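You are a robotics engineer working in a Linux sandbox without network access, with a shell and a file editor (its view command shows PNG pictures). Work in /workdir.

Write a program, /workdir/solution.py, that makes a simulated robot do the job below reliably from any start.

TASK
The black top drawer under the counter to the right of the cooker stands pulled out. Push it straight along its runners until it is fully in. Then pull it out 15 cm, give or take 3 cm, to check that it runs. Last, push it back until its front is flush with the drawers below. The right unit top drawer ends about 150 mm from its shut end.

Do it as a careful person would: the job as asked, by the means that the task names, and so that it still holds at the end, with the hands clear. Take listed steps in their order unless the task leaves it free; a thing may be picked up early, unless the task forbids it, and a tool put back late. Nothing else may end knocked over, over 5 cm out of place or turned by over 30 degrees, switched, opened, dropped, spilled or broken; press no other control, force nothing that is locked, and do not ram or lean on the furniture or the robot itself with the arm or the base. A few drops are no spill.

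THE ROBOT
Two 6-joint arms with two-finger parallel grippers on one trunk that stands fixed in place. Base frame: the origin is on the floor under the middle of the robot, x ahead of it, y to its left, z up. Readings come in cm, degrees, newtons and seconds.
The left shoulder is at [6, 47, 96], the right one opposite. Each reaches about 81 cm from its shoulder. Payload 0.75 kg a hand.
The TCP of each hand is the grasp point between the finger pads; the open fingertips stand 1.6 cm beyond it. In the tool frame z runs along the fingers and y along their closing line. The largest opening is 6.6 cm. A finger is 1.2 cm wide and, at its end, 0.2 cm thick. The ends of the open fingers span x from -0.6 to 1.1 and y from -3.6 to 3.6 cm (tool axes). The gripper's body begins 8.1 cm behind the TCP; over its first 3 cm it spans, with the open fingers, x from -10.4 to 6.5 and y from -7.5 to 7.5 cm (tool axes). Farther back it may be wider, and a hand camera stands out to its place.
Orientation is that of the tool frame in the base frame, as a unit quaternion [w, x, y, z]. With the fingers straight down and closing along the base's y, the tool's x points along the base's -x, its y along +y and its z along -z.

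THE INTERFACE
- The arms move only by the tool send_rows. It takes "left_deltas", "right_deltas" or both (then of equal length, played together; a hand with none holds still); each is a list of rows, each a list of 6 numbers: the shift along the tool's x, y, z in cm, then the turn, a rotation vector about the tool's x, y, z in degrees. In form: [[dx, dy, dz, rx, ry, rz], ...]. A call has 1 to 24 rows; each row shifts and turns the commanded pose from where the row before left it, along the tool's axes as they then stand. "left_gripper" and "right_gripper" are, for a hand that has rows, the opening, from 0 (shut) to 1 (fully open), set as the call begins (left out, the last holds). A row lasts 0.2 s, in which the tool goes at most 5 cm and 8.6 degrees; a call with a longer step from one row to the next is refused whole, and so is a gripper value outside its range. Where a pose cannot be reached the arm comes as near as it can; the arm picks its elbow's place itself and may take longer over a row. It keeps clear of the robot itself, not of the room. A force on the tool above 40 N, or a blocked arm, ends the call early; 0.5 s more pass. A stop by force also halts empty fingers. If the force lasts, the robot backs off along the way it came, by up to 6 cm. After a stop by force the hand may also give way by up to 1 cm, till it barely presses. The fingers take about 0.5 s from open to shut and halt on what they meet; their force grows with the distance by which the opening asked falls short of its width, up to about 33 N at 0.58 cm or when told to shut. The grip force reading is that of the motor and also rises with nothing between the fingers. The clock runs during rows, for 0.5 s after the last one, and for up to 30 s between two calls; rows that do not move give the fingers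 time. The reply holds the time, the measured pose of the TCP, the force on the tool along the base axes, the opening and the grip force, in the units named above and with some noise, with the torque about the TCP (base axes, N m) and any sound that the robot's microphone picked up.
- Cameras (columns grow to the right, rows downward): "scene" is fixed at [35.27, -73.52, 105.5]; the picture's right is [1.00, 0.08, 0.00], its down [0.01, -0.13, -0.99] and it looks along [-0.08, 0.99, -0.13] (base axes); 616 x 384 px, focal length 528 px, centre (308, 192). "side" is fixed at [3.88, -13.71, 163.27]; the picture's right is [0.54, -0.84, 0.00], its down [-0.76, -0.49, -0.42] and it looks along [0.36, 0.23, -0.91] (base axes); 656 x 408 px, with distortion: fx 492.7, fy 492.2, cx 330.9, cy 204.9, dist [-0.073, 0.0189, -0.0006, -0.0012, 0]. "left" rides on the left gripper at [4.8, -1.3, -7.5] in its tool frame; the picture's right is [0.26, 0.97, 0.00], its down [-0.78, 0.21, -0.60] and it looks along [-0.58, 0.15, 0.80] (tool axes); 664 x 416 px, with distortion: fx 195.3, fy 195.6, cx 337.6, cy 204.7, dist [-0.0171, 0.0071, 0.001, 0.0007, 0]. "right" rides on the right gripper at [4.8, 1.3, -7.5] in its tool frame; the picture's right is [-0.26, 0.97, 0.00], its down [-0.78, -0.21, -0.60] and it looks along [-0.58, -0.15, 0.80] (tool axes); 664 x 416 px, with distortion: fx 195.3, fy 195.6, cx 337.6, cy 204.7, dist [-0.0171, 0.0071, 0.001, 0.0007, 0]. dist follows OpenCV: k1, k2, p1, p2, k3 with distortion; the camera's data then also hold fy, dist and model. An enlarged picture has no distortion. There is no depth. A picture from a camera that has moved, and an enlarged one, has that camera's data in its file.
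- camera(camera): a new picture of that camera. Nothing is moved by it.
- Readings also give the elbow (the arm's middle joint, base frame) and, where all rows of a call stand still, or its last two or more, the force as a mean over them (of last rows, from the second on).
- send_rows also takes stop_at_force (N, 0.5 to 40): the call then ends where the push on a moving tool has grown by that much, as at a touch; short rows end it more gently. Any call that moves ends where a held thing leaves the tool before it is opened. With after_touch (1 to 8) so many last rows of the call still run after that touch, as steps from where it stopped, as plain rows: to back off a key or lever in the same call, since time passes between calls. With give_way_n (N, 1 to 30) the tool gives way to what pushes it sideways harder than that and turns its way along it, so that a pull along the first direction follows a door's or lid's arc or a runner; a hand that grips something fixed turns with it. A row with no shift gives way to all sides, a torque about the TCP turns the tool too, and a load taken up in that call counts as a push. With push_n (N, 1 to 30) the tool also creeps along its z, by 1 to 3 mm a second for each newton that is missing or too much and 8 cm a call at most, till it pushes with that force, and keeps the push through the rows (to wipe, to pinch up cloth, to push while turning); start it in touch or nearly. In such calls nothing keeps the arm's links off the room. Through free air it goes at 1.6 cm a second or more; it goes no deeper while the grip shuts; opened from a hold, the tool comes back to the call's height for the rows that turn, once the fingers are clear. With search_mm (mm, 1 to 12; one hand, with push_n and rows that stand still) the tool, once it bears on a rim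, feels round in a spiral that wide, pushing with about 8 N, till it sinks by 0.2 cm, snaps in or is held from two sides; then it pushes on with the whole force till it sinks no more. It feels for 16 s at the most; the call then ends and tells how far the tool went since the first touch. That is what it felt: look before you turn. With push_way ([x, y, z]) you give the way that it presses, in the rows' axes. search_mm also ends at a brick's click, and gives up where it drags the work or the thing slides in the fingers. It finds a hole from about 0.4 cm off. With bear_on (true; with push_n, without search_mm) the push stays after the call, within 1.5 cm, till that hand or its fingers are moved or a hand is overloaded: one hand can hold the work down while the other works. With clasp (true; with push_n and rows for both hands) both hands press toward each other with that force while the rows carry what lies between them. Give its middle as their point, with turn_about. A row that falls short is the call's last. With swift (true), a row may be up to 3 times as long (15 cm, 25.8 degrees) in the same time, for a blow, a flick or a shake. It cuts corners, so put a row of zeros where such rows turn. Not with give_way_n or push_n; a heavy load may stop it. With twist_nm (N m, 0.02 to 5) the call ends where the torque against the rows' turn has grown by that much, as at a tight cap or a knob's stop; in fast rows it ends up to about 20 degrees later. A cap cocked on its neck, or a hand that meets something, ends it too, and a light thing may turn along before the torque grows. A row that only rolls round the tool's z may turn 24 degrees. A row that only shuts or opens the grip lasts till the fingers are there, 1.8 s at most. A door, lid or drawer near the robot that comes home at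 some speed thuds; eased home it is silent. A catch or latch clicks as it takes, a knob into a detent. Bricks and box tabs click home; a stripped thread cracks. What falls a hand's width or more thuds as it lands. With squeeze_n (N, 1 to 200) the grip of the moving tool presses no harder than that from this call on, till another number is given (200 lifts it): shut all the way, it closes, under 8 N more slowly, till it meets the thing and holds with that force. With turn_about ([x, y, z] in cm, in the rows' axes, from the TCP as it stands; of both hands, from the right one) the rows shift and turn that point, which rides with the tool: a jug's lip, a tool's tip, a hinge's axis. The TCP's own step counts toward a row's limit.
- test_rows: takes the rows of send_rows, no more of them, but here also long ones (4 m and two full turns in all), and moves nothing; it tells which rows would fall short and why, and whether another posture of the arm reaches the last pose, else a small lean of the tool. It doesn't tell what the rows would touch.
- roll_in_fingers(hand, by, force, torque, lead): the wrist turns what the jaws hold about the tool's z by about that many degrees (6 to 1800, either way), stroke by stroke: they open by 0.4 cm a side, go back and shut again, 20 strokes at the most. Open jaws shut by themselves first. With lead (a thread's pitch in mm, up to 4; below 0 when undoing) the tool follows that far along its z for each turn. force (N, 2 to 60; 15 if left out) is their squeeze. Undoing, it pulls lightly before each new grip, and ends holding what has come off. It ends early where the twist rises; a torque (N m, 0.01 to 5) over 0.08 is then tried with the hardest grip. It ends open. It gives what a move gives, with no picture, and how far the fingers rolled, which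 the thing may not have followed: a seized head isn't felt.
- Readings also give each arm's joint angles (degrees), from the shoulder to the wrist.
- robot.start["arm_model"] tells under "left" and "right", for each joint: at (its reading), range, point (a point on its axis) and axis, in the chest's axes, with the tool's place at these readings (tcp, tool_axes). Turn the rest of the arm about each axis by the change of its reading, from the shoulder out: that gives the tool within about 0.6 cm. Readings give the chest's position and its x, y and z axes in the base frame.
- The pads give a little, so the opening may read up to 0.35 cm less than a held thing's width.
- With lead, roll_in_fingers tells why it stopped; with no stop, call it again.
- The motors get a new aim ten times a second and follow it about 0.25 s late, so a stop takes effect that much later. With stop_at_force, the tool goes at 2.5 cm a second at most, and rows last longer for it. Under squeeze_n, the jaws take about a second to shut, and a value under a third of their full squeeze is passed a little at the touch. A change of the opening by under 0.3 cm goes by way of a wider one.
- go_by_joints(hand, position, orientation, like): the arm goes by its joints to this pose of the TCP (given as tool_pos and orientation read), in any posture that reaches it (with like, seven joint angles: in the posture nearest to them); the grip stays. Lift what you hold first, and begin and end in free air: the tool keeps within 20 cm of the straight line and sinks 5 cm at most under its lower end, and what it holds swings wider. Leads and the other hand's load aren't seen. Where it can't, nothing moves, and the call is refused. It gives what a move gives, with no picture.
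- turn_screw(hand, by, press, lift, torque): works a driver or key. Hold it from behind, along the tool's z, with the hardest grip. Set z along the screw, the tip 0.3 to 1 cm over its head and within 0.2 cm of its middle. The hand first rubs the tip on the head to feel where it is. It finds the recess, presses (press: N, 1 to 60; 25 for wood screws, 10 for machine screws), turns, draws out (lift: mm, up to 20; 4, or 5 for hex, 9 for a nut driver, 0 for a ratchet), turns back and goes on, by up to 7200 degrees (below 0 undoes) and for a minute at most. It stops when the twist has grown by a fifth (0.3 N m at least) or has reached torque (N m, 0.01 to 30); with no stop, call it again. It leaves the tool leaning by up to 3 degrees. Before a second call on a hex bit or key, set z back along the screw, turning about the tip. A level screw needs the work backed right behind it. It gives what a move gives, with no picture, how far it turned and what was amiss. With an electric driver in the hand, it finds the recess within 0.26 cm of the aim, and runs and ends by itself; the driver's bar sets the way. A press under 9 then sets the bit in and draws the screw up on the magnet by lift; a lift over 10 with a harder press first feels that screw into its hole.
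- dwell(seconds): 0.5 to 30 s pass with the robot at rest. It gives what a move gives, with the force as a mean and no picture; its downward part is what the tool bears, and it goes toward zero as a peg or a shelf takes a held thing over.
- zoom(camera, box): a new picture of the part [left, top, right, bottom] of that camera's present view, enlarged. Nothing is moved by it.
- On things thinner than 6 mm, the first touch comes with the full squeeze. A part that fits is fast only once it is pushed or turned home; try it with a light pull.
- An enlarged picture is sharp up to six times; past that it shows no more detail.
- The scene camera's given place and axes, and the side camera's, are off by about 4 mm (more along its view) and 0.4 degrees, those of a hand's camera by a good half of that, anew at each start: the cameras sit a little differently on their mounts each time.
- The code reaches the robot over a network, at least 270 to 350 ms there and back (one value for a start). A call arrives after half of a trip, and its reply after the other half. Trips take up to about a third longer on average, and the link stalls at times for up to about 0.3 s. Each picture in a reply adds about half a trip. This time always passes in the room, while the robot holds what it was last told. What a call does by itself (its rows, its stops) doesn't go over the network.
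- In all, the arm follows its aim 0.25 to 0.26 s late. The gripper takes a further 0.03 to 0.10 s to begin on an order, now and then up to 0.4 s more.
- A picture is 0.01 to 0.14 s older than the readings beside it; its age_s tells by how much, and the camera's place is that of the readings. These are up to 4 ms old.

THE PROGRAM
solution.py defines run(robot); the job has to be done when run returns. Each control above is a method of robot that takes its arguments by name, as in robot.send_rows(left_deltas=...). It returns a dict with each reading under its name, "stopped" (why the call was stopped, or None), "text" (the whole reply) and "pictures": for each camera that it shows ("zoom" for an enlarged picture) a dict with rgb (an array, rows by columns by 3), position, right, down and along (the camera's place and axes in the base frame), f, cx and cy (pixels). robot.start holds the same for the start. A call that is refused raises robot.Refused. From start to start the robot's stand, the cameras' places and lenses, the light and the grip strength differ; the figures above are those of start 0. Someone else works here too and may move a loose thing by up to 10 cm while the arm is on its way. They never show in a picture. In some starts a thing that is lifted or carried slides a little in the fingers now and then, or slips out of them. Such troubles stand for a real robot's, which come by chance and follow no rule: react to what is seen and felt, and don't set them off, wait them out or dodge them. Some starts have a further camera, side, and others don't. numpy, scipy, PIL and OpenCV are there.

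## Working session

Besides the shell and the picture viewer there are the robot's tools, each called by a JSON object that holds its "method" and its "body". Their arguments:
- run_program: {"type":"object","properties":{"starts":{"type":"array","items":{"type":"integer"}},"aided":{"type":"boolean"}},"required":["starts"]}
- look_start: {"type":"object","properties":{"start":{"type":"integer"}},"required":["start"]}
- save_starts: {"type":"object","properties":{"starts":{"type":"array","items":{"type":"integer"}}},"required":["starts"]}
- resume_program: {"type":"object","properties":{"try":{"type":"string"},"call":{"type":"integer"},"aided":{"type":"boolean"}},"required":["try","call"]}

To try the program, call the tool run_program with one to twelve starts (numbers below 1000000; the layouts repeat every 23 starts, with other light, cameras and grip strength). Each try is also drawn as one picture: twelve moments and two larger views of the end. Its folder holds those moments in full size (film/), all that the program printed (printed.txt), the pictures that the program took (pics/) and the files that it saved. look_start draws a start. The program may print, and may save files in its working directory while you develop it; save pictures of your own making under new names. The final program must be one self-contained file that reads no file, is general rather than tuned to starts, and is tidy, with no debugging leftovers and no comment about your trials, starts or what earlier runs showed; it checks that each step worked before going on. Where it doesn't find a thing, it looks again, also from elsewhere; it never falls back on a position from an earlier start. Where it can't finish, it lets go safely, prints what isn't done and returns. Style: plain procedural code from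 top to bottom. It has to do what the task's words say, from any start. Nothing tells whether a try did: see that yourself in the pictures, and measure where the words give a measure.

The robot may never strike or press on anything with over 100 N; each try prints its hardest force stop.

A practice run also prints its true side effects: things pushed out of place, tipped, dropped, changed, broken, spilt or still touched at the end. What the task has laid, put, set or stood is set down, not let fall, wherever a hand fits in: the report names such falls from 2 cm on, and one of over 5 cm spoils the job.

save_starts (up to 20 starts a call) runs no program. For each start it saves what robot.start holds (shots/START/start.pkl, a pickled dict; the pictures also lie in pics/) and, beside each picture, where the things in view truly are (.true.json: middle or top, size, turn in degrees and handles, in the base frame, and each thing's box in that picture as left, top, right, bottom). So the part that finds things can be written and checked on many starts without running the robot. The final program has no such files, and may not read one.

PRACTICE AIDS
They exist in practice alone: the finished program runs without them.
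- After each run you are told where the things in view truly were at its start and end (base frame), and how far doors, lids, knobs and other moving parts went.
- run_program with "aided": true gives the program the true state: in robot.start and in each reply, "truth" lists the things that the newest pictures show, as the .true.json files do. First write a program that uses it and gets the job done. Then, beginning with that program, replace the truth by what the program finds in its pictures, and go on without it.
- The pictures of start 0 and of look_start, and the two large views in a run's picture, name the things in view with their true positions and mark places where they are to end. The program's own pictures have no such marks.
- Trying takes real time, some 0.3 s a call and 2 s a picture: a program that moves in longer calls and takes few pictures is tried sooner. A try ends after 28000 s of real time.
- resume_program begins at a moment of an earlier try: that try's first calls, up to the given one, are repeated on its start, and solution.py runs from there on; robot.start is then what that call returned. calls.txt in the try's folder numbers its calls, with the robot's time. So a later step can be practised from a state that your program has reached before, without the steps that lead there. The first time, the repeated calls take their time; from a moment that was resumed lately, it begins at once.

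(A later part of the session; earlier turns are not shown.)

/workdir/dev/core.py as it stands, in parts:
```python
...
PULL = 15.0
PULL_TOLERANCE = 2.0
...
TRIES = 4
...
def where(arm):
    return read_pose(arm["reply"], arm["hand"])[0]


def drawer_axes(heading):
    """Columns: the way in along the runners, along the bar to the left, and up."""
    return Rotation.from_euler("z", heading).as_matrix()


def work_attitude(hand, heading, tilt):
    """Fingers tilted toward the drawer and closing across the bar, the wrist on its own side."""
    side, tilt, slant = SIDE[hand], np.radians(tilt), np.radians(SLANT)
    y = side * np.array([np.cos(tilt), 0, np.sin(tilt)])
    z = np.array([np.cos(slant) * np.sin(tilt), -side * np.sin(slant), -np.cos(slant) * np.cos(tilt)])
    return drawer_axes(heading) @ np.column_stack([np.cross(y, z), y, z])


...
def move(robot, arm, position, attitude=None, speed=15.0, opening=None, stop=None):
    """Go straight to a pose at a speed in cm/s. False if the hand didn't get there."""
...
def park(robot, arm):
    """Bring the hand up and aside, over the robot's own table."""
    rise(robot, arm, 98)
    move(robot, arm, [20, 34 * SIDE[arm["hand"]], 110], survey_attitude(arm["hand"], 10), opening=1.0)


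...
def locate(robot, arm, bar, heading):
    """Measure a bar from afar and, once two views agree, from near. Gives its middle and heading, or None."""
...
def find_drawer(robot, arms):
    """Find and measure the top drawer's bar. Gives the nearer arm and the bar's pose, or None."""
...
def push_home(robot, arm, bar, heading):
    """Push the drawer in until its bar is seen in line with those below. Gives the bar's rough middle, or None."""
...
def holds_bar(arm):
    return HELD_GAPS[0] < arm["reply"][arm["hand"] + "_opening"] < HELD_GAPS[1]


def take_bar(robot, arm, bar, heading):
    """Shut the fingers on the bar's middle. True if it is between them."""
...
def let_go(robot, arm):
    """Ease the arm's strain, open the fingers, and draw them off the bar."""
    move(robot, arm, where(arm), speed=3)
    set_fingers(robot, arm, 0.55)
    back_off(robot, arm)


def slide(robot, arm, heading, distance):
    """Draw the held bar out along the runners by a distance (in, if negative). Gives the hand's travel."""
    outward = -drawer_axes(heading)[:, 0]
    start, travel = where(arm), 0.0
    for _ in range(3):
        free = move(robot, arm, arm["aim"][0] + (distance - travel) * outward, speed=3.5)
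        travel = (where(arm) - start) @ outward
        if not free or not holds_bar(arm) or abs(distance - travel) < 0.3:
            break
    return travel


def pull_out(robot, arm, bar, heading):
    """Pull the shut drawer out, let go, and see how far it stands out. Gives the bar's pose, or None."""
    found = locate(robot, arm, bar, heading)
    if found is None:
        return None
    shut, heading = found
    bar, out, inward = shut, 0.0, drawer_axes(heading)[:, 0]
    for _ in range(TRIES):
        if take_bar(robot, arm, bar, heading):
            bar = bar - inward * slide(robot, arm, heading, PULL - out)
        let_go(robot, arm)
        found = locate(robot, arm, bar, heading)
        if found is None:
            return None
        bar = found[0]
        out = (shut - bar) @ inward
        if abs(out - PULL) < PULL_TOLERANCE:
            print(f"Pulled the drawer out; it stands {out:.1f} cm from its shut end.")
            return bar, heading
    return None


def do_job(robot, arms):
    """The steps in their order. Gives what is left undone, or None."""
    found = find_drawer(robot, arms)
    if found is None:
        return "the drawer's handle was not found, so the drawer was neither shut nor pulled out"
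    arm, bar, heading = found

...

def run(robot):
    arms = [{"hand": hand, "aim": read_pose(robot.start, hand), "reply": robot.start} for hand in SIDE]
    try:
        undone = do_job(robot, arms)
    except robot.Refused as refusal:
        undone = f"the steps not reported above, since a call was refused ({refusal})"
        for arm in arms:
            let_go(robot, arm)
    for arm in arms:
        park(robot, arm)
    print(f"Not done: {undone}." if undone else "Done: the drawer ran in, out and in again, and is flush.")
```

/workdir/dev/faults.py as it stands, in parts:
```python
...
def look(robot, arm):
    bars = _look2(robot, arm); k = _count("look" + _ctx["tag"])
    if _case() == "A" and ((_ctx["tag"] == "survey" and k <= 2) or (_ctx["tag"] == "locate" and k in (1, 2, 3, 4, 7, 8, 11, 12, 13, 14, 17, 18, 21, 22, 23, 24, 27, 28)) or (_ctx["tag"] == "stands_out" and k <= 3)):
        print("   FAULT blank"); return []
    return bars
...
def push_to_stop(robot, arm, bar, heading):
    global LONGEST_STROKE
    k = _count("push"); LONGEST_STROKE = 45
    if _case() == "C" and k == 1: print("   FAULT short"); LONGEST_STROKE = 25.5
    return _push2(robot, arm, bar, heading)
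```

{"method": "run_program", "body": {"starts": [12,13,11,14], "aided": true}}

```text
start 12: the program ran to its end; ended at 39 s after 34 calls; force stops 0; side effects: none; picture: runs/010_start12/film.png
truly, at the start (base frame, cm): right unit top drawer middle [51.6, 4.5, 78.8], slid to 25.0 (shut 0.0, open 38.5); whisk middle [42.0, 5.0, 79.2], turned -90.0 degrees; rolling pin middle [60.0, 5.0, 79.3], turned -90.0 degrees
truly, at the end (base frame, cm): right unit top drawer middle [51.6, 4.5, 78.8], slid to 25.0 (shut 0.0, open 38.5); right back burner knob middle [39.5, 52.0, 80.7], turned to 0.0 degrees (shut 0.0, open 180.0); right front burner knob middle [39.5, 61.5, 80.7], turned to 0.0 degrees (shut 0.0, open 180.0)
truly, parts that move: right unit top drawer slides from 0 (shut) to 385 (open) mm: 250 at the start, 250 to 250 on the way, 250 at the end; right back burner knob turns from 0 (shut) to 180 (open) degrees: 0 at the start, 0 to 0 on the way, 0 at the end; right front burner knob turns from 0 (shut) to 180 (open) degrees: 0 at the start, 0 to 0 on the way, 0 at the end
(15, 15, 97, 36)
survey
  look 0 survey left [15.12 14.83 96.89] -> [-0.23 -1.11  1.55]
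  look 1 survey right [ 15.07 -15.03  96.74] -> [-4.18  1.24  0.54]
(15, 24, 103, 30)
survey
  look 2 survey left [ 14.97  23.69 103.06] -> [ 0.76 -0.78  1.97]
  look 3 survey right [ 14.88 -23.78 102.95] -> [-4.01  0.66  1.3 ]
(12, 20, 100, 40)
survey
  look 4 survey left [ 12.04  20.03 100.61] -> [-0.33 -1.19  2.13]
  look 5 survey right [ 12.09 -20.32 100.49] -> [-4.71  1.05  0.77]
(10, 14, 104, 34)
survey
  look 6 survey left [  9.95  14.32 104.11] -> [ 0.03 -1.18  1.95]
  look 7 survey right [  9.85 -14.46 104.2 ] -> [-3.37  2.15  1.4 ]
(18, 22, 98, 42)
survey
  look 8 survey left [17.86 21.96 98.03] -> [-0.4  -0.97  1.97]
  look 9 survey right [ 17.8  -21.82  98.01] -> [-4.57  0.4  -0.19]
(20, 15, 100, 50)
survey
  look 10 survey left [ 19.82  15.49 100.07] -> [-0.67 -1.44  1.72]
  look 11 survey right [ 19.93 -15.43 100.2 ] ->
(17, 18, 108, 30)
survey
  look 12 survey left [ 16.88  17.98 107.41] ->
  look 13 survey right [ 16.96 -17.86 107.4 ] -> [-2.17  1.26  0.79]
(12, 28, 98, 44)
survey
  look 14 survey left [12.12 27.64 98.15] -> [-0.7  -1.    2.69] [ 24.19  -2.44 -24.91]
  look 15 survey right [ 11.9  -27.76  98.12] -> [-6.25 -0.11  0.51] [ 20.02   3.77 -27.26]
Done: the drawer ran in, out and in again, and is flush.

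start 13: the program ran to its end; ended at 39 s after 34 calls; force stops 0; side effects: none; picture: runs/010_start13/film.png
truly, at the start (base frame, cm): right unit top drawer middle [51.6, -5.5, 78.8], slid to 25.0 (shut 0.0, open 38.5); whisk middle [42.0, -5.0, 79.2], turned -90.0 degrees; rolling pin middle [60.0, -5.0, 79.3], turned -90.0 degrees; right back burner knob middle [39.6, 42.0, 80.7], turned to 0.0 degrees (shut 0.0, open 180.0); cookbook cover middle [76.5, -23.6, 94.9], turned to -0.0 degrees (shut 0.0, open 185.0); cookbook middle [76.5, -23.4, 93.5], turned -99.0 degrees
truly, at the end (base frame, cm): right unit top drawer middle [51.6, -5.5, 78.8], slid to 25.0 (shut 0.0, open 38.5); right back burner knob middle [39.6, 42.0, 80.7], turned to 0.0 degrees (shut 0.0, open 180.0); right front burner knob middle [39.6, 51.5, 80.7], turned to 0.0 degrees (shut 0.0, open 180.0)
truly, parts that move: right unit top drawer slides from 0 (shut) to 385 (open) mm: 250 at the start, 250 to 250 on the way, 250 at the end; right back burner knob turns from 0 (shut) to 180 (open) degrees: 0 at the start, 0 to 0 on the way, 0 at the end; cookbook cover turns from 0 (shut) to 185 (open) degrees: -0 at the start, -0 to -0 on the way, -0 at the end; right front burner knob turns from 0 (shut) to 180 (open) degrees: 0 at the start, 0 to 0 on the way, 0 at the end
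(15, 15, 97, 36)
survey
  look 0 survey left [15.16 14.57 96.86] -> [ 0.55  0.29 -0.29]
  look 1 survey right [ 15.14 -15.07  97.58] -> [-4.36  1.27 -0.49]
(15, 24, 103, 30)
survey
  look 2 survey left [ 14.87  23.4  103.11] -> [ 0.72  0.26 -0.82]
  look 3 survey right [ 15.06 -23.57 102.85] -> [-5.36  1.4   1.06]
(12, 20, 100, 40)
survey
  look 4 survey left [ 12.11  19.96 100.64] -> [ 0.67  0.29 -0.07]
  look 5 survey right [ 12.2  -20.17 100.56] -> [-5.17  0.9  -0.96]
(10, 14, 104, 34)
survey
  look 6 survey left [  9.81  14.26 104.08] -> [ 0.87  0.28 -0.12]
  look 7 survey right [ 10.03 -14.49 103.9 ] -> [-4.93  1.79 -0.63]
(18, 22, 98, 42)
survey
  look 8 survey left [17.85 21.76 98.13] -> [ 0.74  0.14 -0.71]
  look 9 survey right [ 17.92 -21.8   97.99] -> [-4.83  0.65 -0.27]
(20, 15, 100, 50)
survey
  look 10 survey left [ 19.71  15.47 100.23] -> [ 0.93  0.33 -0.47]
  look 11 survey right [ 20.   -15.41 100.21] ->
(17, 18, 108, 30)
survey
  look 12 survey left [ 16.7   18.02 107.5 ] ->
  look 13 survey right [ 16.86 -17.81 107.1 ] -> [-4.62  2.12  0.96]
(12, 28, 98, 44)
survey
  look 14 survey left [11.99 27.88 98.07] -> [0.48 0.29 0.05] [ 26.03   0.48 -27.15]
  look 15 survey right [ 11.98 -27.84  97.85] -> [-5.56  0.06 -1.8 ]
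Done: the drawer ran in, out and in again, and is flush.

start 11: the program ran to its end; ended at 40 s after 34 calls; force stops 0; side effects: none; picture: runs/010_start11/film.png
truly, at the start (base frame, cm): right unit top drawer middle [51.6, -0.5, 78.8], slid to 25.0 (shut 0.0, open 38.5); whisk middle [42.0, 0.0, 79.2], turned -90.0 degrees; rolling pin middle [60.0, 0.0, 79.3], turned -90.0 degrees
truly, at the end (base frame, cm): right unit top drawer middle [51.6, -0.5, 78.8], slid to 25.0 (shut 0.0, open 38.5); right back burner knob middle [39.5, 47.0, 80.7], turned to 0.0 degrees (shut 0.0, open 180.0); right front burner knob middle [39.5, 56.5, 80.7], turned to 0.0 degrees (shut 0.0, open 180.0)
truly, parts that move: right unit top drawer slides from 0 (shut) to 385 (open) mm: 250 at the start, 250 to 250 on the way, 250 at the end; right back burner knob turns from 0 (shut) to 180 (open) degrees: 0 at the start, 0 to 0 on the way, 0 at the end; right front burner knob turns from 0 (shut) to 180 (open) degrees: 0 at the start, 0 to 0 on the way, 0 at the end
(15, 15, 97, 36)
survey
  look 0 survey left [15.   14.94 96.67] -> [ 1.82 10.8   9.67] [ 0.65  0.68 -0.64]
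  look 1 survey right [ 15.05 -14.74  96.78] -> [ 1.4  -0.98  0.33]
(15, 24, 103, 30)
survey
  look 2 survey left [ 14.76  23.74 102.93] -> [ 0.62  0.42 -0.64]
  look 3 survey right [ 14.8  -23.71 103.03] -> [ 1.97 -1.31 -0.81]
(12, 20, 100, 40)
survey
  look 4 survey left [ 12.07  20.24 100.53] -> [ 0.73  0.68 -0.74]
  look 5 survey right [ 12.01 -20.17 100.63] -> [ 1.89 -0.9   0.59]
(10, 14, 104, 34)
survey
  look 6 survey left [  9.92  14.37 104.07] -> [-0.01  0.91 -0.71]
  look 7 survey right [  9.87 -14.41 104.12] -> [ 1.85 -1.41  0.72]
(18, 22, 98, 42)
survey
  look 8 survey left [17.78 21.95 98.09] -> [ 0.88  0.27 -0.39]
  look 9 survey right [ 17.68 -21.72  98.05] -> [ 1.82 -0.77 -0.26]
(20, 15, 100, 50)
survey
  look 10 survey left [19.85 15.43 99.99] -> [ 0.35  0.23 -0.31]
  look 11 survey right [ 19.84 -15.44 100.11] -> [ 1.89 -0.89  0.06]
(17, 18, 108, 30)
survey
  look 12 survey left [ 16.78  17.97 107.45] ->
  look 13 survey right [ 16.81 -17.97 107.19] -> [ 1.62 -2.01 -0.6 ]
(12, 28, 98, 44)
survey
  look 14 survey left [12.06 27.74 98.01] -> [ 1.54  0.36 -0.73] [ 25.46   1.65 -29.53]
  look 15 survey right [ 11.87 -27.86  98.03] -> [  8.86 -15.28   9.35] [ 1.69 -0.56  1.06] [ 27.73  -1.22 -25.62]
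Done: the drawer ran in, out and in again, and is flush.

start 14: the program ran to its end; ended at 41 s after 34 calls; force stops 0; side effects: none; picture: runs/010_start14/film.png
truly, at the start (base frame, cm): right unit top drawer middle [51.6, -0.5, 78.8], slid to 25.0 (shut 0.0, open 38.5); whisk middle [42.0, 0.0, 79.2], turned -90.0 degrees; rolling pin middle [60.0, 0.0, 79.3], turned -90.0 degrees; right back burner knob middle [39.5, 47.0, 80.7], turned to 0.0 degrees (shut 0.0, open 180.0); cookbook cover middle [76.5, -18.6, 94.9], turned to -0.0 degrees (shut 0.0, open 185.0); cookbook middle [76.5, -18.4, 93.5], turned -99.0 degrees; right front burner knob middle [39.5, 56.5, 80.7], turned to 0.0 degrees (shut 0.0, open 180.0)
truly, at the end (base frame, cm): right unit top drawer middle [51.6, -0.5, 78.8], slid to 25.0 (shut 0.0, open 38.5); right back burner knob middle [39.5, 47.0, 80.7], turned to 0.0 degrees (shut 0.0, open 180.0); right front burner knob middle [39.5, 56.5, 80.7], turned to 0.0 degrees (shut 0.0, open 180.0)
truly, parts that move: right unit top drawer slides from 0 (shut) to 385 (open) mm: 250 at the start, 250 to 250 on the way, 250 at the end; right back burner knob turns from 0 (shut) to 180 (open) degrees: 0 at the start, 0 to 0 on the way, 0 at the end; cookbook cover turns from 0 (shut) to 185 (open) degrees: -0 at the start, -0 to -0 on the way, -0 at the end; right front burner knob turns from 0 (shut) to 180 (open) degrees: 0 at the start, 0 to 0 on the way, 0 at the end
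(15, 15, 97, 36)
survey
  look 0 survey left [15.17 14.87 96.66] -> [-0.52  1.07 -1.79]
  look 1 survey right [ 15.17 -14.67  96.63] -> [-1.41  0.71  1.28]
(15, 24, 103, 30)
survey
  look 2 survey left [ 15.05  23.74 102.95] -> [-1.91  0.4  -1.46]
  look 3 survey right [ 14.93 -23.67 102.89] -> [-1.11  0.07  1.67]
(12, 20, 100, 40)
survey
  look 4 survey left [ 12.09  20.21 100.53] -> [-0.83  1.35 -2.63]
  look 5 survey right [ 12.05 -20.17 100.59] -> [-1.7   0.54  1.74]
(10, 14, 104, 34)
survey
  look 6 survey left [ 10.03  14.36 104.16] -> [-2.01  1.18 -2.19]
  look 7 survey right [  9.9  -14.19 104.11] -> [-0.99  0.85  1.71]
(18, 22, 98, 42)
survey
  look 8 survey left [17.89 21.94 98.16] -> [-0.33  0.68 -1.81]
  look 9 survey right [ 17.96 -21.7   98.21] -> [-1.58  0.24  1.27]
(20, 15, 100, 50)
survey
  look 10 survey left [ 19.8   15.36 100.27] ->
  look 11 survey right [ 19.91 -15.31 100.04] -> [-1.23  0.52  1.01]
(17, 18, 108, 30)
survey
  look 12 survey left [ 16.84  17.9  107.32] ->
  look 13 survey right [ 16.82 -17.91 107.4 ] -> [-4.05 -5.21  6.96] [-0.39  0.26  1.36]
(12, 28, 98, 44)
survey
  look 14 survey left [11.84 27.85 97.94] -> [ 0.47  1.22 -3.62] [ 22.56   3.77 -33.4 ]
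  look 15 survey right [ 12.05 -27.77  98.16] -> [-2.51 -0.02  1.88] [ 21.78   1.17 -24.91]
Done: the drawer ran in, out and in again, and is flush.
```

```bash
cd /workdir; sed -i 's/^SURVEY_VIEWS = .*/SURVEY_VIEWS = [(15, 15, 97, 36), (15, 24, 103, 30), (12, 20, 100, 40), (18, 22, 98, 42), (10, 14, 104, 34)]/' dev/core.py
python - <<'E'
f=open('/workdir/dev/faults.py').read()
f=f.replace("k in (1, 2, 3, 4, 7, 8, 11, 12, 13, 14, 17, 18, 21, 22, 23, 24, 27, 28)","(k <= 6 or (k - 7) % 10 in (0, 1, 2, 3, 6, 7))")
f=f.replace("LONGEST_STROKE = 25.5","LONGEST_STROKE = 24")
open('/workdir/dev/faults.py','w').write(f)
E
cat dev/core.py dev/wrap.py dev/faults.py > solution.py; python -c "import solution"
```

```text
(no output)
```

{"method": "run_program", "body": {"starts": [12,13,11], "aided": true}}

```text
start 12: the program ran to its end; ended at 323 s after 165 calls; force stops 0; side effects: none; picture: runs/011_start12/film.png
truly, at the start (base frame, cm): right unit top drawer middle [51.6, 4.5, 78.8], slid to 25.0 (shut 0.0, open 38.5); whisk middle [42.0, 5.0, 79.2], turned -90.0 degrees; rolling pin middle [60.0, 5.0, 79.3], turned -90.0 degrees
truly, at the end (base frame, cm): right unit top drawer middle [76.6, 4.5, 78.8], slid to 0.0 (shut 0.0, open 38.5); right back burner knob middle [39.5, 52.0, 80.7], turned to 0.0 degrees (shut 0.0, open 180.0)
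truly, parts that move: right unit top drawer slides from 0 (shut) to 385 (open) mm: 250 at the start, -0 to 250 on the way, 0 at the end; right back burner knob turns from 0 (shut) to 180 (open) degrees: 0 at the start, 0 to 0 on the way, 0 at the end; right front burner knob turns from 0 (shut) to 180 (open) degrees: 0 at the start, 0 to 0 on the way, 0 at the end; cookbook cover turns from 0 (shut) to 185 (open) degrees: -0 at the start, -0 to -0 on the way, -0 at the end; right unit middle drawer slides from 0 (shut) to 385 (open) mm: 0 at the start, 0 to 0 on the way, 0 at the end
20.1  89.41] -> [-2.1  -0.56  1.56] [ 12.77  -2.25 -26.07]
   FAULT blank
  look 41 locate left [17.   16.88 93.19] -> [-1.81 -1.14  1.73] [ 12.69  -2.05 -13.96] [ 13.48  -3.02 -26.1 ]
   FAULT blank
  look 42 locate left [20.87 22.18 90.69] -> [-2.25 -0.4   1.82] [ 13.01  -2.5  -26.09]
   FAULT blank
  look 43 locate left [18.71 10.69 92.36] -> [-1.42 -1.36  1.28] [ 13.75  -2.98 -26.57]
     fit [-1.63 -1.32  1.11] head 0.4 misfit 0.01 now 15.05
  look 44 locate left [14.97 20.87 94.05] -> [-2.06 -0.93  2.17] [ 12.8   -2.25 -13.65] [ 13.38  -2.98 -25.76]
     fit [-1.1  -0.64  0.28] head -0.2 misfit 0.02 now 15.05
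  look 45 locate left [27.82 15.01 89.64] -> [-1.67 -0.79  1.19] [ 13.45  -2.43 -26.83]
   FAULT blank
  look 46 locate left [31.4  13.98 85.47] -> [-1.71 -0.55  0.87] [ 13.26  -2.25 -27.23]
   FAULT blank
  look 47 locate left [25.63 17.31 89.32] -> [-1.77 -0.66  1.29] [ 13.16  -2.33 -26.52]
     fit [-1.29 -0.6  -0.24] head 0.2 misfit 0.05 now 15.05
     fit [-1.29 -0.6  -0.24] head 0.2 misfit 0.05 now 15.05
  look 48 locate left [29.46 15.94 86.  ] -> [-1.77 -0.52  0.97] [ 13.16  -2.2  -27.08]
     fit [-1.28 -0.68 -0.18] head 0.2 misfit 0.06 now 15.05
     fit [-1.28 -0.68 -0.18] head 0.2 misfit 0.06 now 15.05
Pulled the drawer out; it stands 15.2 cm from its shut end.
push_to_stop
  mv 248.8 [34.69  4.16 84.8 ] err [-0.01 -0.19  0.83] F [-4.1, 6.0, 4.5] 0.0 {'speed': 6.0}  []
  mv 250.8 [37.09  4.16 83.37] err [-0.17 -0.08  0.5 ] F [-4.6, 13.2, 6.3] 0.0 {'speed': 3.0, 'stop': 24.0}  []
  mv 307.4 [56.67  4.14 82.98] err [-2.08 -0.31  0.66] F [-1.8, 1.4, 0.3] 0.0 {'speed': 0.4, 'stop': 8.0} stopped in row 12 (left hand): the force on the tool changed by as much as was asked; the  []
     truth {'H': array([53.6,  4.5, 80.9]), 'now': -0.0}
  mv 311.1 [56.39  4.14 82.98] err [-1.83 -0.48  0.68] F [6.2, -8.7, -1.6] 0.0 {'speed': 0.4, 'stop': 22.2} stopped in row 11 (left hand): the force on the tool changed by as much as was asked; the  []
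     truth {'H': array([53.6,  4.5, 80.9]), 'now': -0.0}
  mv 313.6 [45.56  3.67 85.66] err [ 0.2   0.25 -1.3 ] F [9.6, -14.2, -11.6] 0.0 {'speed': 8.0}  []
stands_out
  look 51 stands_out left [39.99 16.67 98.02] -> [0.37 0.12 0.64] [  0.62   0.1  -15.37] [  1.01  -0.01 -28.41]
     fit [0.17 0.13 0.64] [  0.5    0.13 -15.47] [  0.85   0.13 -28.43] head 0.3 misfit 0.01 now 0.0
Pushed the drawer in to its stop; it is within 0.1 cm of the drawers below.
Done: the drawer ran in, out and in again, and is flush.

start 13: the program ran to its end; ended at 233 s after 127 calls; force stops 0; side effects: none; picture: runs/011_start13/film.png
truly, at the start (base frame, cm): right unit top drawer middle [51.6, -5.5, 78.8], slid to 25.0 (shut 0.0, open 38.5); whisk middle [42.0, -5.0, 79.2], turned -90.0 degrees; rolling pin middle [60.0, -5.0, 79.3], turned -90.0 degrees; right back burner knob middle [39.6, 42.0, 80.7], turned to 0.0 degrees (shut 0.0, open 180.0); cookbook cover middle [76.5, -23.6, 94.9], turned to -0.0 degrees (shut 0.0, open 185.0); cookbook middle [76.5, -23.4, 93.5], turned -99.0 degrees
truly, at the end (base frame, cm): right unit top drawer middle [57.0, -5.5, 78.8], slid to 19.61 (shut 0.0, open 38.5); right back burner knob middle [39.6, 42.0, 80.7], turned to 0.0 degrees (shut 0.0, open 180.0); right front burner knob middle [39.6, 51.5, 80.7], turned to 0.0 degrees (shut 0.0, open 180.0)
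truly, parts that move: right unit top drawer slides from 0 (shut) to 385 (open) mm: 250 at the start, -0 to 250 on the way, 196.1 at the end; right back burner knob turns from 0 (shut) to 180 (open) degrees: 0 at the start, 0 to 0 on the way, 0 at the end; cookbook cover turns from 0 (shut) to 185 (open) degrees: -0 at the start, -0 to -0 on the way, -0 at the end; right front burner knob turns from 0 (shut) to 180 (open) degrees: 0 at the start, 0 to 0 on the way, 0 at the end; right unit middle drawer slides from 0 (shut) to 385 (open) mm: 0 at the start, 0 to 0 on the way, 0 at the end
ngers 0.55 3.61 moved [0.01 0.04 0.  ] at [29.6  -6.04 84.  ] [-2.7, -11.5, 4.1]
  mv 200.7 [25.57 -7.33 86.74] err [ 4.06  1.33 -2.71] F [-2.7, -10.8, 5.4] 3.61 {'speed': 6.0}  ["right hand out of reach, approached as far as the arm can: row 1 (row 1: the arm would meet the robot's body; short by 1.0 cm and 0.0 degrees)"]
     truth {'H': array([34. , -5.5, 80.9]), 'now': 19.61}
locate
  look 30 locate right [ 18.57 -15.65  94.85] -> [-4.07  0.42 -0.8 ] [ 14.04   1.62 -30.31]
     fit [-3.84  0.48 -0.67] head 0.4 misfit 0.01 now 19.61
  look 31 locate right [ 20.65 -22.58  92.87] -> [-4.43 -0.32 -0.22] [ 13.61   1.24 -29.47]
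     fit [-3.01  0.28 -0.9 ] head 1.4 misfit 0.05 now 19.61
  look 32 locate right [ 23.64 -16.94  89.37] -> [-3.6  -0.21 -0.6 ] [ 14.2    0.77 -29.73]
     fit [-1.71 -0.22 -1.08] head -0.2 misfit 0.10 now 19.61
     fit [-1.71 -0.22 -1.08] head -0.2 misfit 0.10 now 19.61
  look 33 locate right [ 27.66 -16.17  89.36] -> [-3.39 -0.21 -0.17]
     fit [-1.81 -0.   -0.82] head 0.4 misfit 0.14 now 19.61
     fit [-1.81 -0.   -0.82] head 0.4 misfit 0.14 now 19.61
take_bar
  mv 213.1 [28.46 -6.6  82.72] err [-0.17 -2.25  1.52] F [-1.6, -14.2, 6.2] 4.29 {'speed': 8.0, 'opening': 0.7}  ["right hand out of reach, approached as far as the arm can: row 7 (row 7: the arm would meet the robot's body; short by 1.3 cm and 2.0 degrees)"]
     truth {'H': array([34. , -5.5, 80.9]), 'now': 19.61}
let_go
  mv 214.6 [28.29 -8.85 84.24] err [0.04 0.03 0.02] F [-2.0, -11.9, 4.9] 4.29 {'speed': 3.0}  []
  fingers 0.55 3.61 moved [0.02 0.09 0.04] at [28.35 -8.73 84.3 ] [-3.4, -9.7, 6.0]
  mv 218.3 [ 24.5  -10.03  87.28] err [ 0.19  0.28 -1.08] F [1.3, 14.1, -9.4] 3.61 {'speed': 6.0}  []
locate
  look 35 locate right [ 18.41 -15.56  93.58] -> [-3.99  0.32 -0.99] [ 13.64   1.2  -29.98]
     fit [-3.79  0.37 -0.87] head 0.4 misfit 0.01 now 19.61
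  look 36 locate right [ 20.72 -22.65  91.78] -> [-4.36 -0.42 -0.37] [ 13.47   0.84 -29.4 ]
     fit [-2.93  0.2  -0.89] head 1.3 misfit 0.07 now 19.61
  look 37 locate right [ 23.7  -16.87  89.51] -> [-3.59 -0.16 -0.56] [ 14.1    0.79 -29.52]
     fit [-1.83 -0.15 -0.6 ] head -0.2 misfit 0.06 now 19.61
     fit [-1.83 -0.15 -0.6 ] head -0.2 misfit 0.06 now 19.61
  look 38 locate right [ 27.4  -16.13  89.56] -> [-3.41 -0.18 -0.11]
     fit [-1.83 -0.02 -0.36] head 0.2 misfit 0.09 now 19.61
     fit [-1.83 -0.02 -0.36] head 0.2 misfit 0.09 now 19.61
Not done: the drawer was not seen 15 cm out, so it was not pushed back.

start 11: the program ran to its end; ended at 299 s after 130 calls; force stops 0; side effects: none; picture: runs/011_start11/film.png
truly, at the start (base frame, cm): right unit top drawer middle [51.6, -0.5, 78.8], slid to 25.0 (shut 0.0, open 38.5); whisk middle [42.0, 0.0, 79.2], turned -90.0 degrees; rolling pin middle [60.0, 0.0, 79.3], turned -90.0 degrees
truly, at the end (base frame, cm): right unit top drawer middle [76.6, -0.5, 78.8], slid to -0.0 (shut 0.0, open 38.5); right back burner knob middle [39.5, 47.0, 80.7], turned to 0.0 degrees (shut 0.0, open 180.0); right front burner knob middle [39.5, 56.5, 80.7], turned to 0.0 degrees (shut 0.0, open 180.0)
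truly, parts that move: right unit top drawer slides from 0 (shut) to 385 (open) mm: 250 at the start, -0 to 250 on the way, -0 at the end; right back burner knob turns from 0 (shut) to 180 (open) degrees: 0 at the start, 0 to 0 on the way, 0 at the end; right front burner knob turns from 0 (shut) to 180 (open) degrees: 0 at the start, 0 to 0 on the way, 0 at the end; cookbook cover turns from 0 (shut) to 185 (open) degrees: -0 at the start, -0 to -0 on the way, -0 at the end; right unit middle drawer slides from 0 (shut) to 385 (open) mm: 0 at the start, 0 to 0 on the way, 0 at the end
3 -1.2  81.5 ] [-2.1, 0.1, -0.4]
  mv 212.4 [35.41 -2.12 84.47] err [ 0.35 -0.13 -0.96] F [6.8, 14.3, -9.0] 3.67 {'speed': 6.0}  []
locate
  look 25 locate right [ 22.1  -11.07  91.15] -> [ 1.28 -0.55  1.59] [ 17.25  -0.58 -13.93] [ 17.8   -0.97 -25.74]
     fit [ 1.42 -0.52  1.79] head 0.2 misfit 0.01 now 15.06
  look 26 locate right [ 24.38 -17.85  89.99] -> [ 0.78 -0.67  1.47] [ 17.49  -0.78 -25.86]
     fit [ 1.08 -0.89  1.63] head -1.1 misfit 0.06 now 15.06
  look 27 locate right [ 30.06 -12.63  88.62] -> [ 1.1  -0.46  0.98] [ 17.91  -0.78 -26.64]
     fit [ 0.56 -0.59  0.89] head -0.3 misfit 0.08 now 15.06
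     fit [ 0.56 -0.59  0.89] head -0.3 misfit 0.08 now 15.06
  look 28 locate right [ 32.91 -11.26  85.92] -> [ 0.85 -0.38  0.87] [ 17.73  -0.6  -26.8 ]
     fit [ 0.46 -0.51  0.91] head -0.1 misfit 0.08 now 15.06
     fit [ 0.46 -0.51  0.91] head -0.1 misfit 0.08 now 15.06
Pulled the drawer out; it stands 15.2 cm from its shut end.
push_to_stop
  mv 225.8 [36.26 -1.32 85.82] err [0.07 0.02 0.7 ] F [-3.1, -3.8, 4.8] 0.0 {'speed': 6.0}  []
  mv 227.7 [38.67 -1.34 84.51] err [-0.05  0.09  0.47] F [-5.7, -15.5, 4.5] 0.0 {'speed': 3.0, 'stop': 24.0}  []
  mv 284.4 [58.3  -1.52 84.2 ] err [-2.13  0.23  0.48] F [3.2, 5.0, 0.1] 0.0 {'speed': 0.4, 'stop': 8.0} stopped in row 11 (right hand): the force on the tool changed by as much as was asked; the []
     truth {'H': array([53.6, -0.5, 80.9]), 'now': -0.0}
  mv 287.6 [57.96 -1.52 84.2 ] err [-1.78  0.35  0.5 ] F [2.6, 2.9, -0.1] 0.0 {'speed': 0.4, 'stop': 24.0} stopped in row 9 (right hand): the force on the tool changed by as much as was asked; the  []
     truth {'H': array([53.6, -0.5, 80.9]), 'now': -0.0}
  mv 290.1 [47.18 -1.09 86.7 ] err [ 0.17 -0.31 -1.24] F [11.1, 15.5, -10.2] 0.0 {'speed': 8.0}  []
stands_out
  look 31 stands_out right [ 41.3  -13.66  98.96] -> [ 0.25 -1.77 -1.7 ] [  0.02  -2.93 -17.66] [ -1.83  -6.63 -23.97] [ -0.02  -3.74 -30.24]
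     fit [-1.13 -0.25  1.74] [ -1.92  -0.25 -11.57] [ -1.85  -0.25 -22.96] head -0.0 misfit 0.30 now -0.0
     fit [-0.   -1.2  -0.29] [ -0.1   -1.2  -16.21] [ -0.12  -1.2  -28.71] head 0.4 misfit 0.01 now -0.0
     fit [-0.93 -0.61  1.26] [ -1.25  -0.61 -24.96] [ -1.84  -0.61 -23.25] head 0.4 misfit 0.38 now -0.0
     fit [ -1.54   1.4  -12.2 ] [ -1.66   1.4  -23.28] [ -2.24   1.4  -21.56] head 0.1 misfit 0.37 now -0.0
Pushed the drawer in to its stop; it is within 0.1 cm of the drawers below.
Done: the drawer ran in, out and in again, and is flush.
```

```bash
cd /workdir; python - <<'E'
s=open('dev/core.py').read()
a=s.index("def slide(robot"); b=s.index("def run(robot):")
s=s[:a]+'''def slide(robot, arm, heading, distance):
    """Draw the held bar out along the runners by a distance. Gives the hand's travel."""
    outward = -drawer_axes(heading)[:, 0]
    start, travel = where(arm), 0.0
    for _ in range(3):
        free = move(robot, arm, arm["aim"][0] + (distance - travel) * outward, speed=3.5)
        travel = (where(arm) - start) @ outward
        if not free or not holds_bar(arm) or abs(distance - travel) < 0.3:
            break
    return travel


def pull_out(robot, arm, bar, heading):
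    """Pull the shut drawer out and let go. Gives the bar's pose and how far out it is seen, or None."""
    found = locate(robot, arm, bar, heading)
    if found is None:
        return None
    shut, heading = found
    bar, out, inward = shut, 0.0, drawer_axes(heading)[:, 0]
    for _ in range(TRIES):
        if take_bar(robot, arm, bar, heading):
            bar = bar - inward * slide(robot, arm, heading, PULL - out)
        let_go(robot, arm)
        found = locate(robot, arm, bar, heading)
        if found is None:
            return None
        bar = found[0]
        out = (shut - bar) @ inward
        print(f"After the pull, the drawer stands {out:.1f} cm from its shut end.")
        if out > PULL - PULL_TOLERANCE:
            break
    return bar, heading, out


def do_job(robot, arms):
    """The steps in their order. Gives what is left undone, or None."""
    found = find_drawer(robot, arms)
    if found is None:
        return "the drawer's handle was not found, so the drawer was neither shut nor pulled out"
    arm, bar, heading = found

    for _ in range(2):
        bar = push_home(robot, arm, bar, heading)
        if bar is None:
            return "the drawer was not seen fully in, so it was not pulled out and pushed back"
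        found = pull_out(robot, arm, bar, heading)
        if found is None:
            return "the handle was lost from sight, so the pull was not measured and the drawer not pushed back"
        bar, heading, out = found
        if abs(out - PULL) < PULL_TOLERANCE:
            break
    else:
        return f"the drawer could not be pulled out by {PULL:.0f} cm, so it was not pushed back"

    if push_home(robot, arm, bar, heading) is None:
        return "the drawer was not seen flush with the drawers below at the end"
    return None


'''+s[b:]
open('dev/core.py','w').write(s)
E
cat > dev/lim.py <<'E'

import re
def do_job(robot, arms):
    for arm in arms: park(robot, arm)
    for arm in arms:
        h = arm["hand"]
        for tilt in (28, 36, 40, 55):
            A = work_attitude(h, 0, tilt)
            move(robot, arm, [30, 0, 99], A, opening=0.0 if tilt < 40 else 1.0)
            for y in (-6, 5):
              res = []
              for z in (77, 79, 81, 83, 85, 87, 89):
                rows = [list(A.T @ (np.array([38, y, z]) - arm["aim"][0])) + [0, 0, 0]] + [list(A.T @ [-1., 0, 0]) + [0, 0, 0]] * 23
                t = robot.test_rows(**{h + "_deltas": [[float(v) for v in r] for r in rows]})["text"]
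                m = re.search(r"rows? (\d+)", t)
                if not res and tilt == 28: print(t[:300])
                res.append((z, 39 - int(m.group(1)) if m else None))
              print(h, tilt, y, res)
        park(robot, arm)
E
cat dev/core.py dev/lim.py > solution.py; python -c "import solution"
```

```text
(no output)
```

{"method": "run_program", "body": {"starts": [13], "aided": true}}

```text
start 13: the program ran to its end; ended at 63 s after 126 calls; force stops 0; side effects: none; picture: runs/012_start13/film.png
truly, at the start (base frame, cm): right unit top drawer middle [51.6, -5.5, 78.8], slid to 25.0 (shut 0.0, open 38.5); whisk middle [42.0, -5.0, 79.2], turned -90.0 degrees; rolling pin middle [60.0, -5.0, 79.3], turned -90.0 degrees; right back burner knob middle [39.6, 42.0, 80.7], turned to 0.0 degrees (shut 0.0, open 180.0); cookbook cover middle [76.5, -23.6, 94.9], turned to -0.0 degrees (shut 0.0, open 185.0); cookbook middle [76.5, -23.4, 93.5], turned -99.0 degrees
truly, at the end (base frame, cm): right unit top drawer middle [51.6, -5.5, 78.8], slid to 25.0 (shut 0.0, open 38.5); right back burner knob middle [39.6, 42.0, 80.7], turned to 0.0 degrees (shut 0.0, open 180.0); right front burner knob middle [39.6, 51.5, 80.7], turned to 0.0 degrees (shut 0.0, open 180.0)
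truly, parts that move: right unit top drawer slides from 0 (shut) to 385 (open) mm: 250 at the start, 250 to 250 on the way, 250 at the end; right back burner knob turns from 0 (shut) to 180 (open) degrees: 0 at the start, 0 to 0 on the way, 0 at the end; cookbook cover turns from 0 (shut) to 185 (open) degrees: -0 at the start, -0 to -0 on the way, -0 at the end; right front burner knob turns from 0 (shut) to 180 (open) degrees: 0 at the start, 0 to 0 on the way, 0 at the end
left hand would fall short: row 11, 12, 13, 14, 15, 16, 17, 18, 19, 20, 21, 22, 23, 24 (row 11: the arm would meet the robot's body; short by 0.8 cm and 0.0 degrees; no clear posture reaches the last pose from here)
left 28 -6 [(77, 28), (79, 27), (81, 20), (83, 17), (85, None), (87, None), (89, None)]
left hand would fall short: row 11, 12, 13, 14, 15, 16, 17, 18, 19, 20, 21, 22, 23, 24 (row 11: the arm would meet the robot's body; short by 0.8 cm and 0.0 degrees; no clear posture reaches the last pose from here)
left 28 5 [(77, 28), (79, 27), (81, 20), (83, 17), (85, None), (87, None), (89, None)]
left 36 -6 [(77, 29), (79, 28), (81, 27), (83, 17), (85, None), (87, None), (89, None)]
left 36 5 [(77, 29), (79, 29), (81, 27), (83, 18), (85, None), (87, None), (89, None)]
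left 40 -6 [(77, 29), (79, 29), (81, 28), (83, 24), (85, 21), (87, None), (89, None)]
left 40 5 [(77, 29), (79, 29), (81, 28), (83, 24), (85, 21), (87, None), (89, None)]
left 55 -6 [(77, 32), (79, 29), (81, 29), (83, 29), (85, 23), (87, None), (89, None)]
left 55 5 [(77, 32), (79, 29), (81, 29), (83, 29), (85, 24), (87, None), (89, None)]
right hand would fall short: row 11, 12, 13, 14, 15, 16, 17, 18, 19, 20, 21, 22, 23, 24 (row 11: the arm would meet the robot's body; short by 0.8 cm and 0.0 degrees; no clear posture reaches the last pose from here)
right 28 -6 [(77, 28), (79, 27), (81, 20), (83, 18), (85, None), (87, None), (89, None)]
right hand would fall short: row 11, 12, 13, 14, 15, 16, 17, 18, 19, 20, 21, 22, 23, 24 (row 11: the arm would meet the robot's body; short by 0.8 cm and 0.0 degrees; no clear posture reaches the last pose from here)
right 28 5 [(77, 28), (79, 27), (81, 20), (83, 18), (85, None), (87, None), (89, None)]
right 36 -6 [(77, 29), (79, 29), (81, 27), (83, 18), (85, None), (87, None), (89, None)]
right 36 5 [(77, 29), (79, 29), (81, 27), (83, 18), (85, None), (87, None), (89, None)]
right 40 -6 [(77, 29), (79, 29), (81, 28), (83, 24), (85, 22), (87, None), (89, None)]
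right 40 5 [(77, 29), (79, 29), (81, 28), (83, 24), (85, 21), (87, None), (89, None)]
right 55 -6 [(77, 32), (79, 29), (81, 29), (83, 29), (85, 27), (87, None), (89, None)]
right 55 5 [(77, 32), (79, 29), (81, 29), (83, 29), (85, 24), (87, None), (89, None)]
Done: the drawer ran in, out and in again, and is flush.
```

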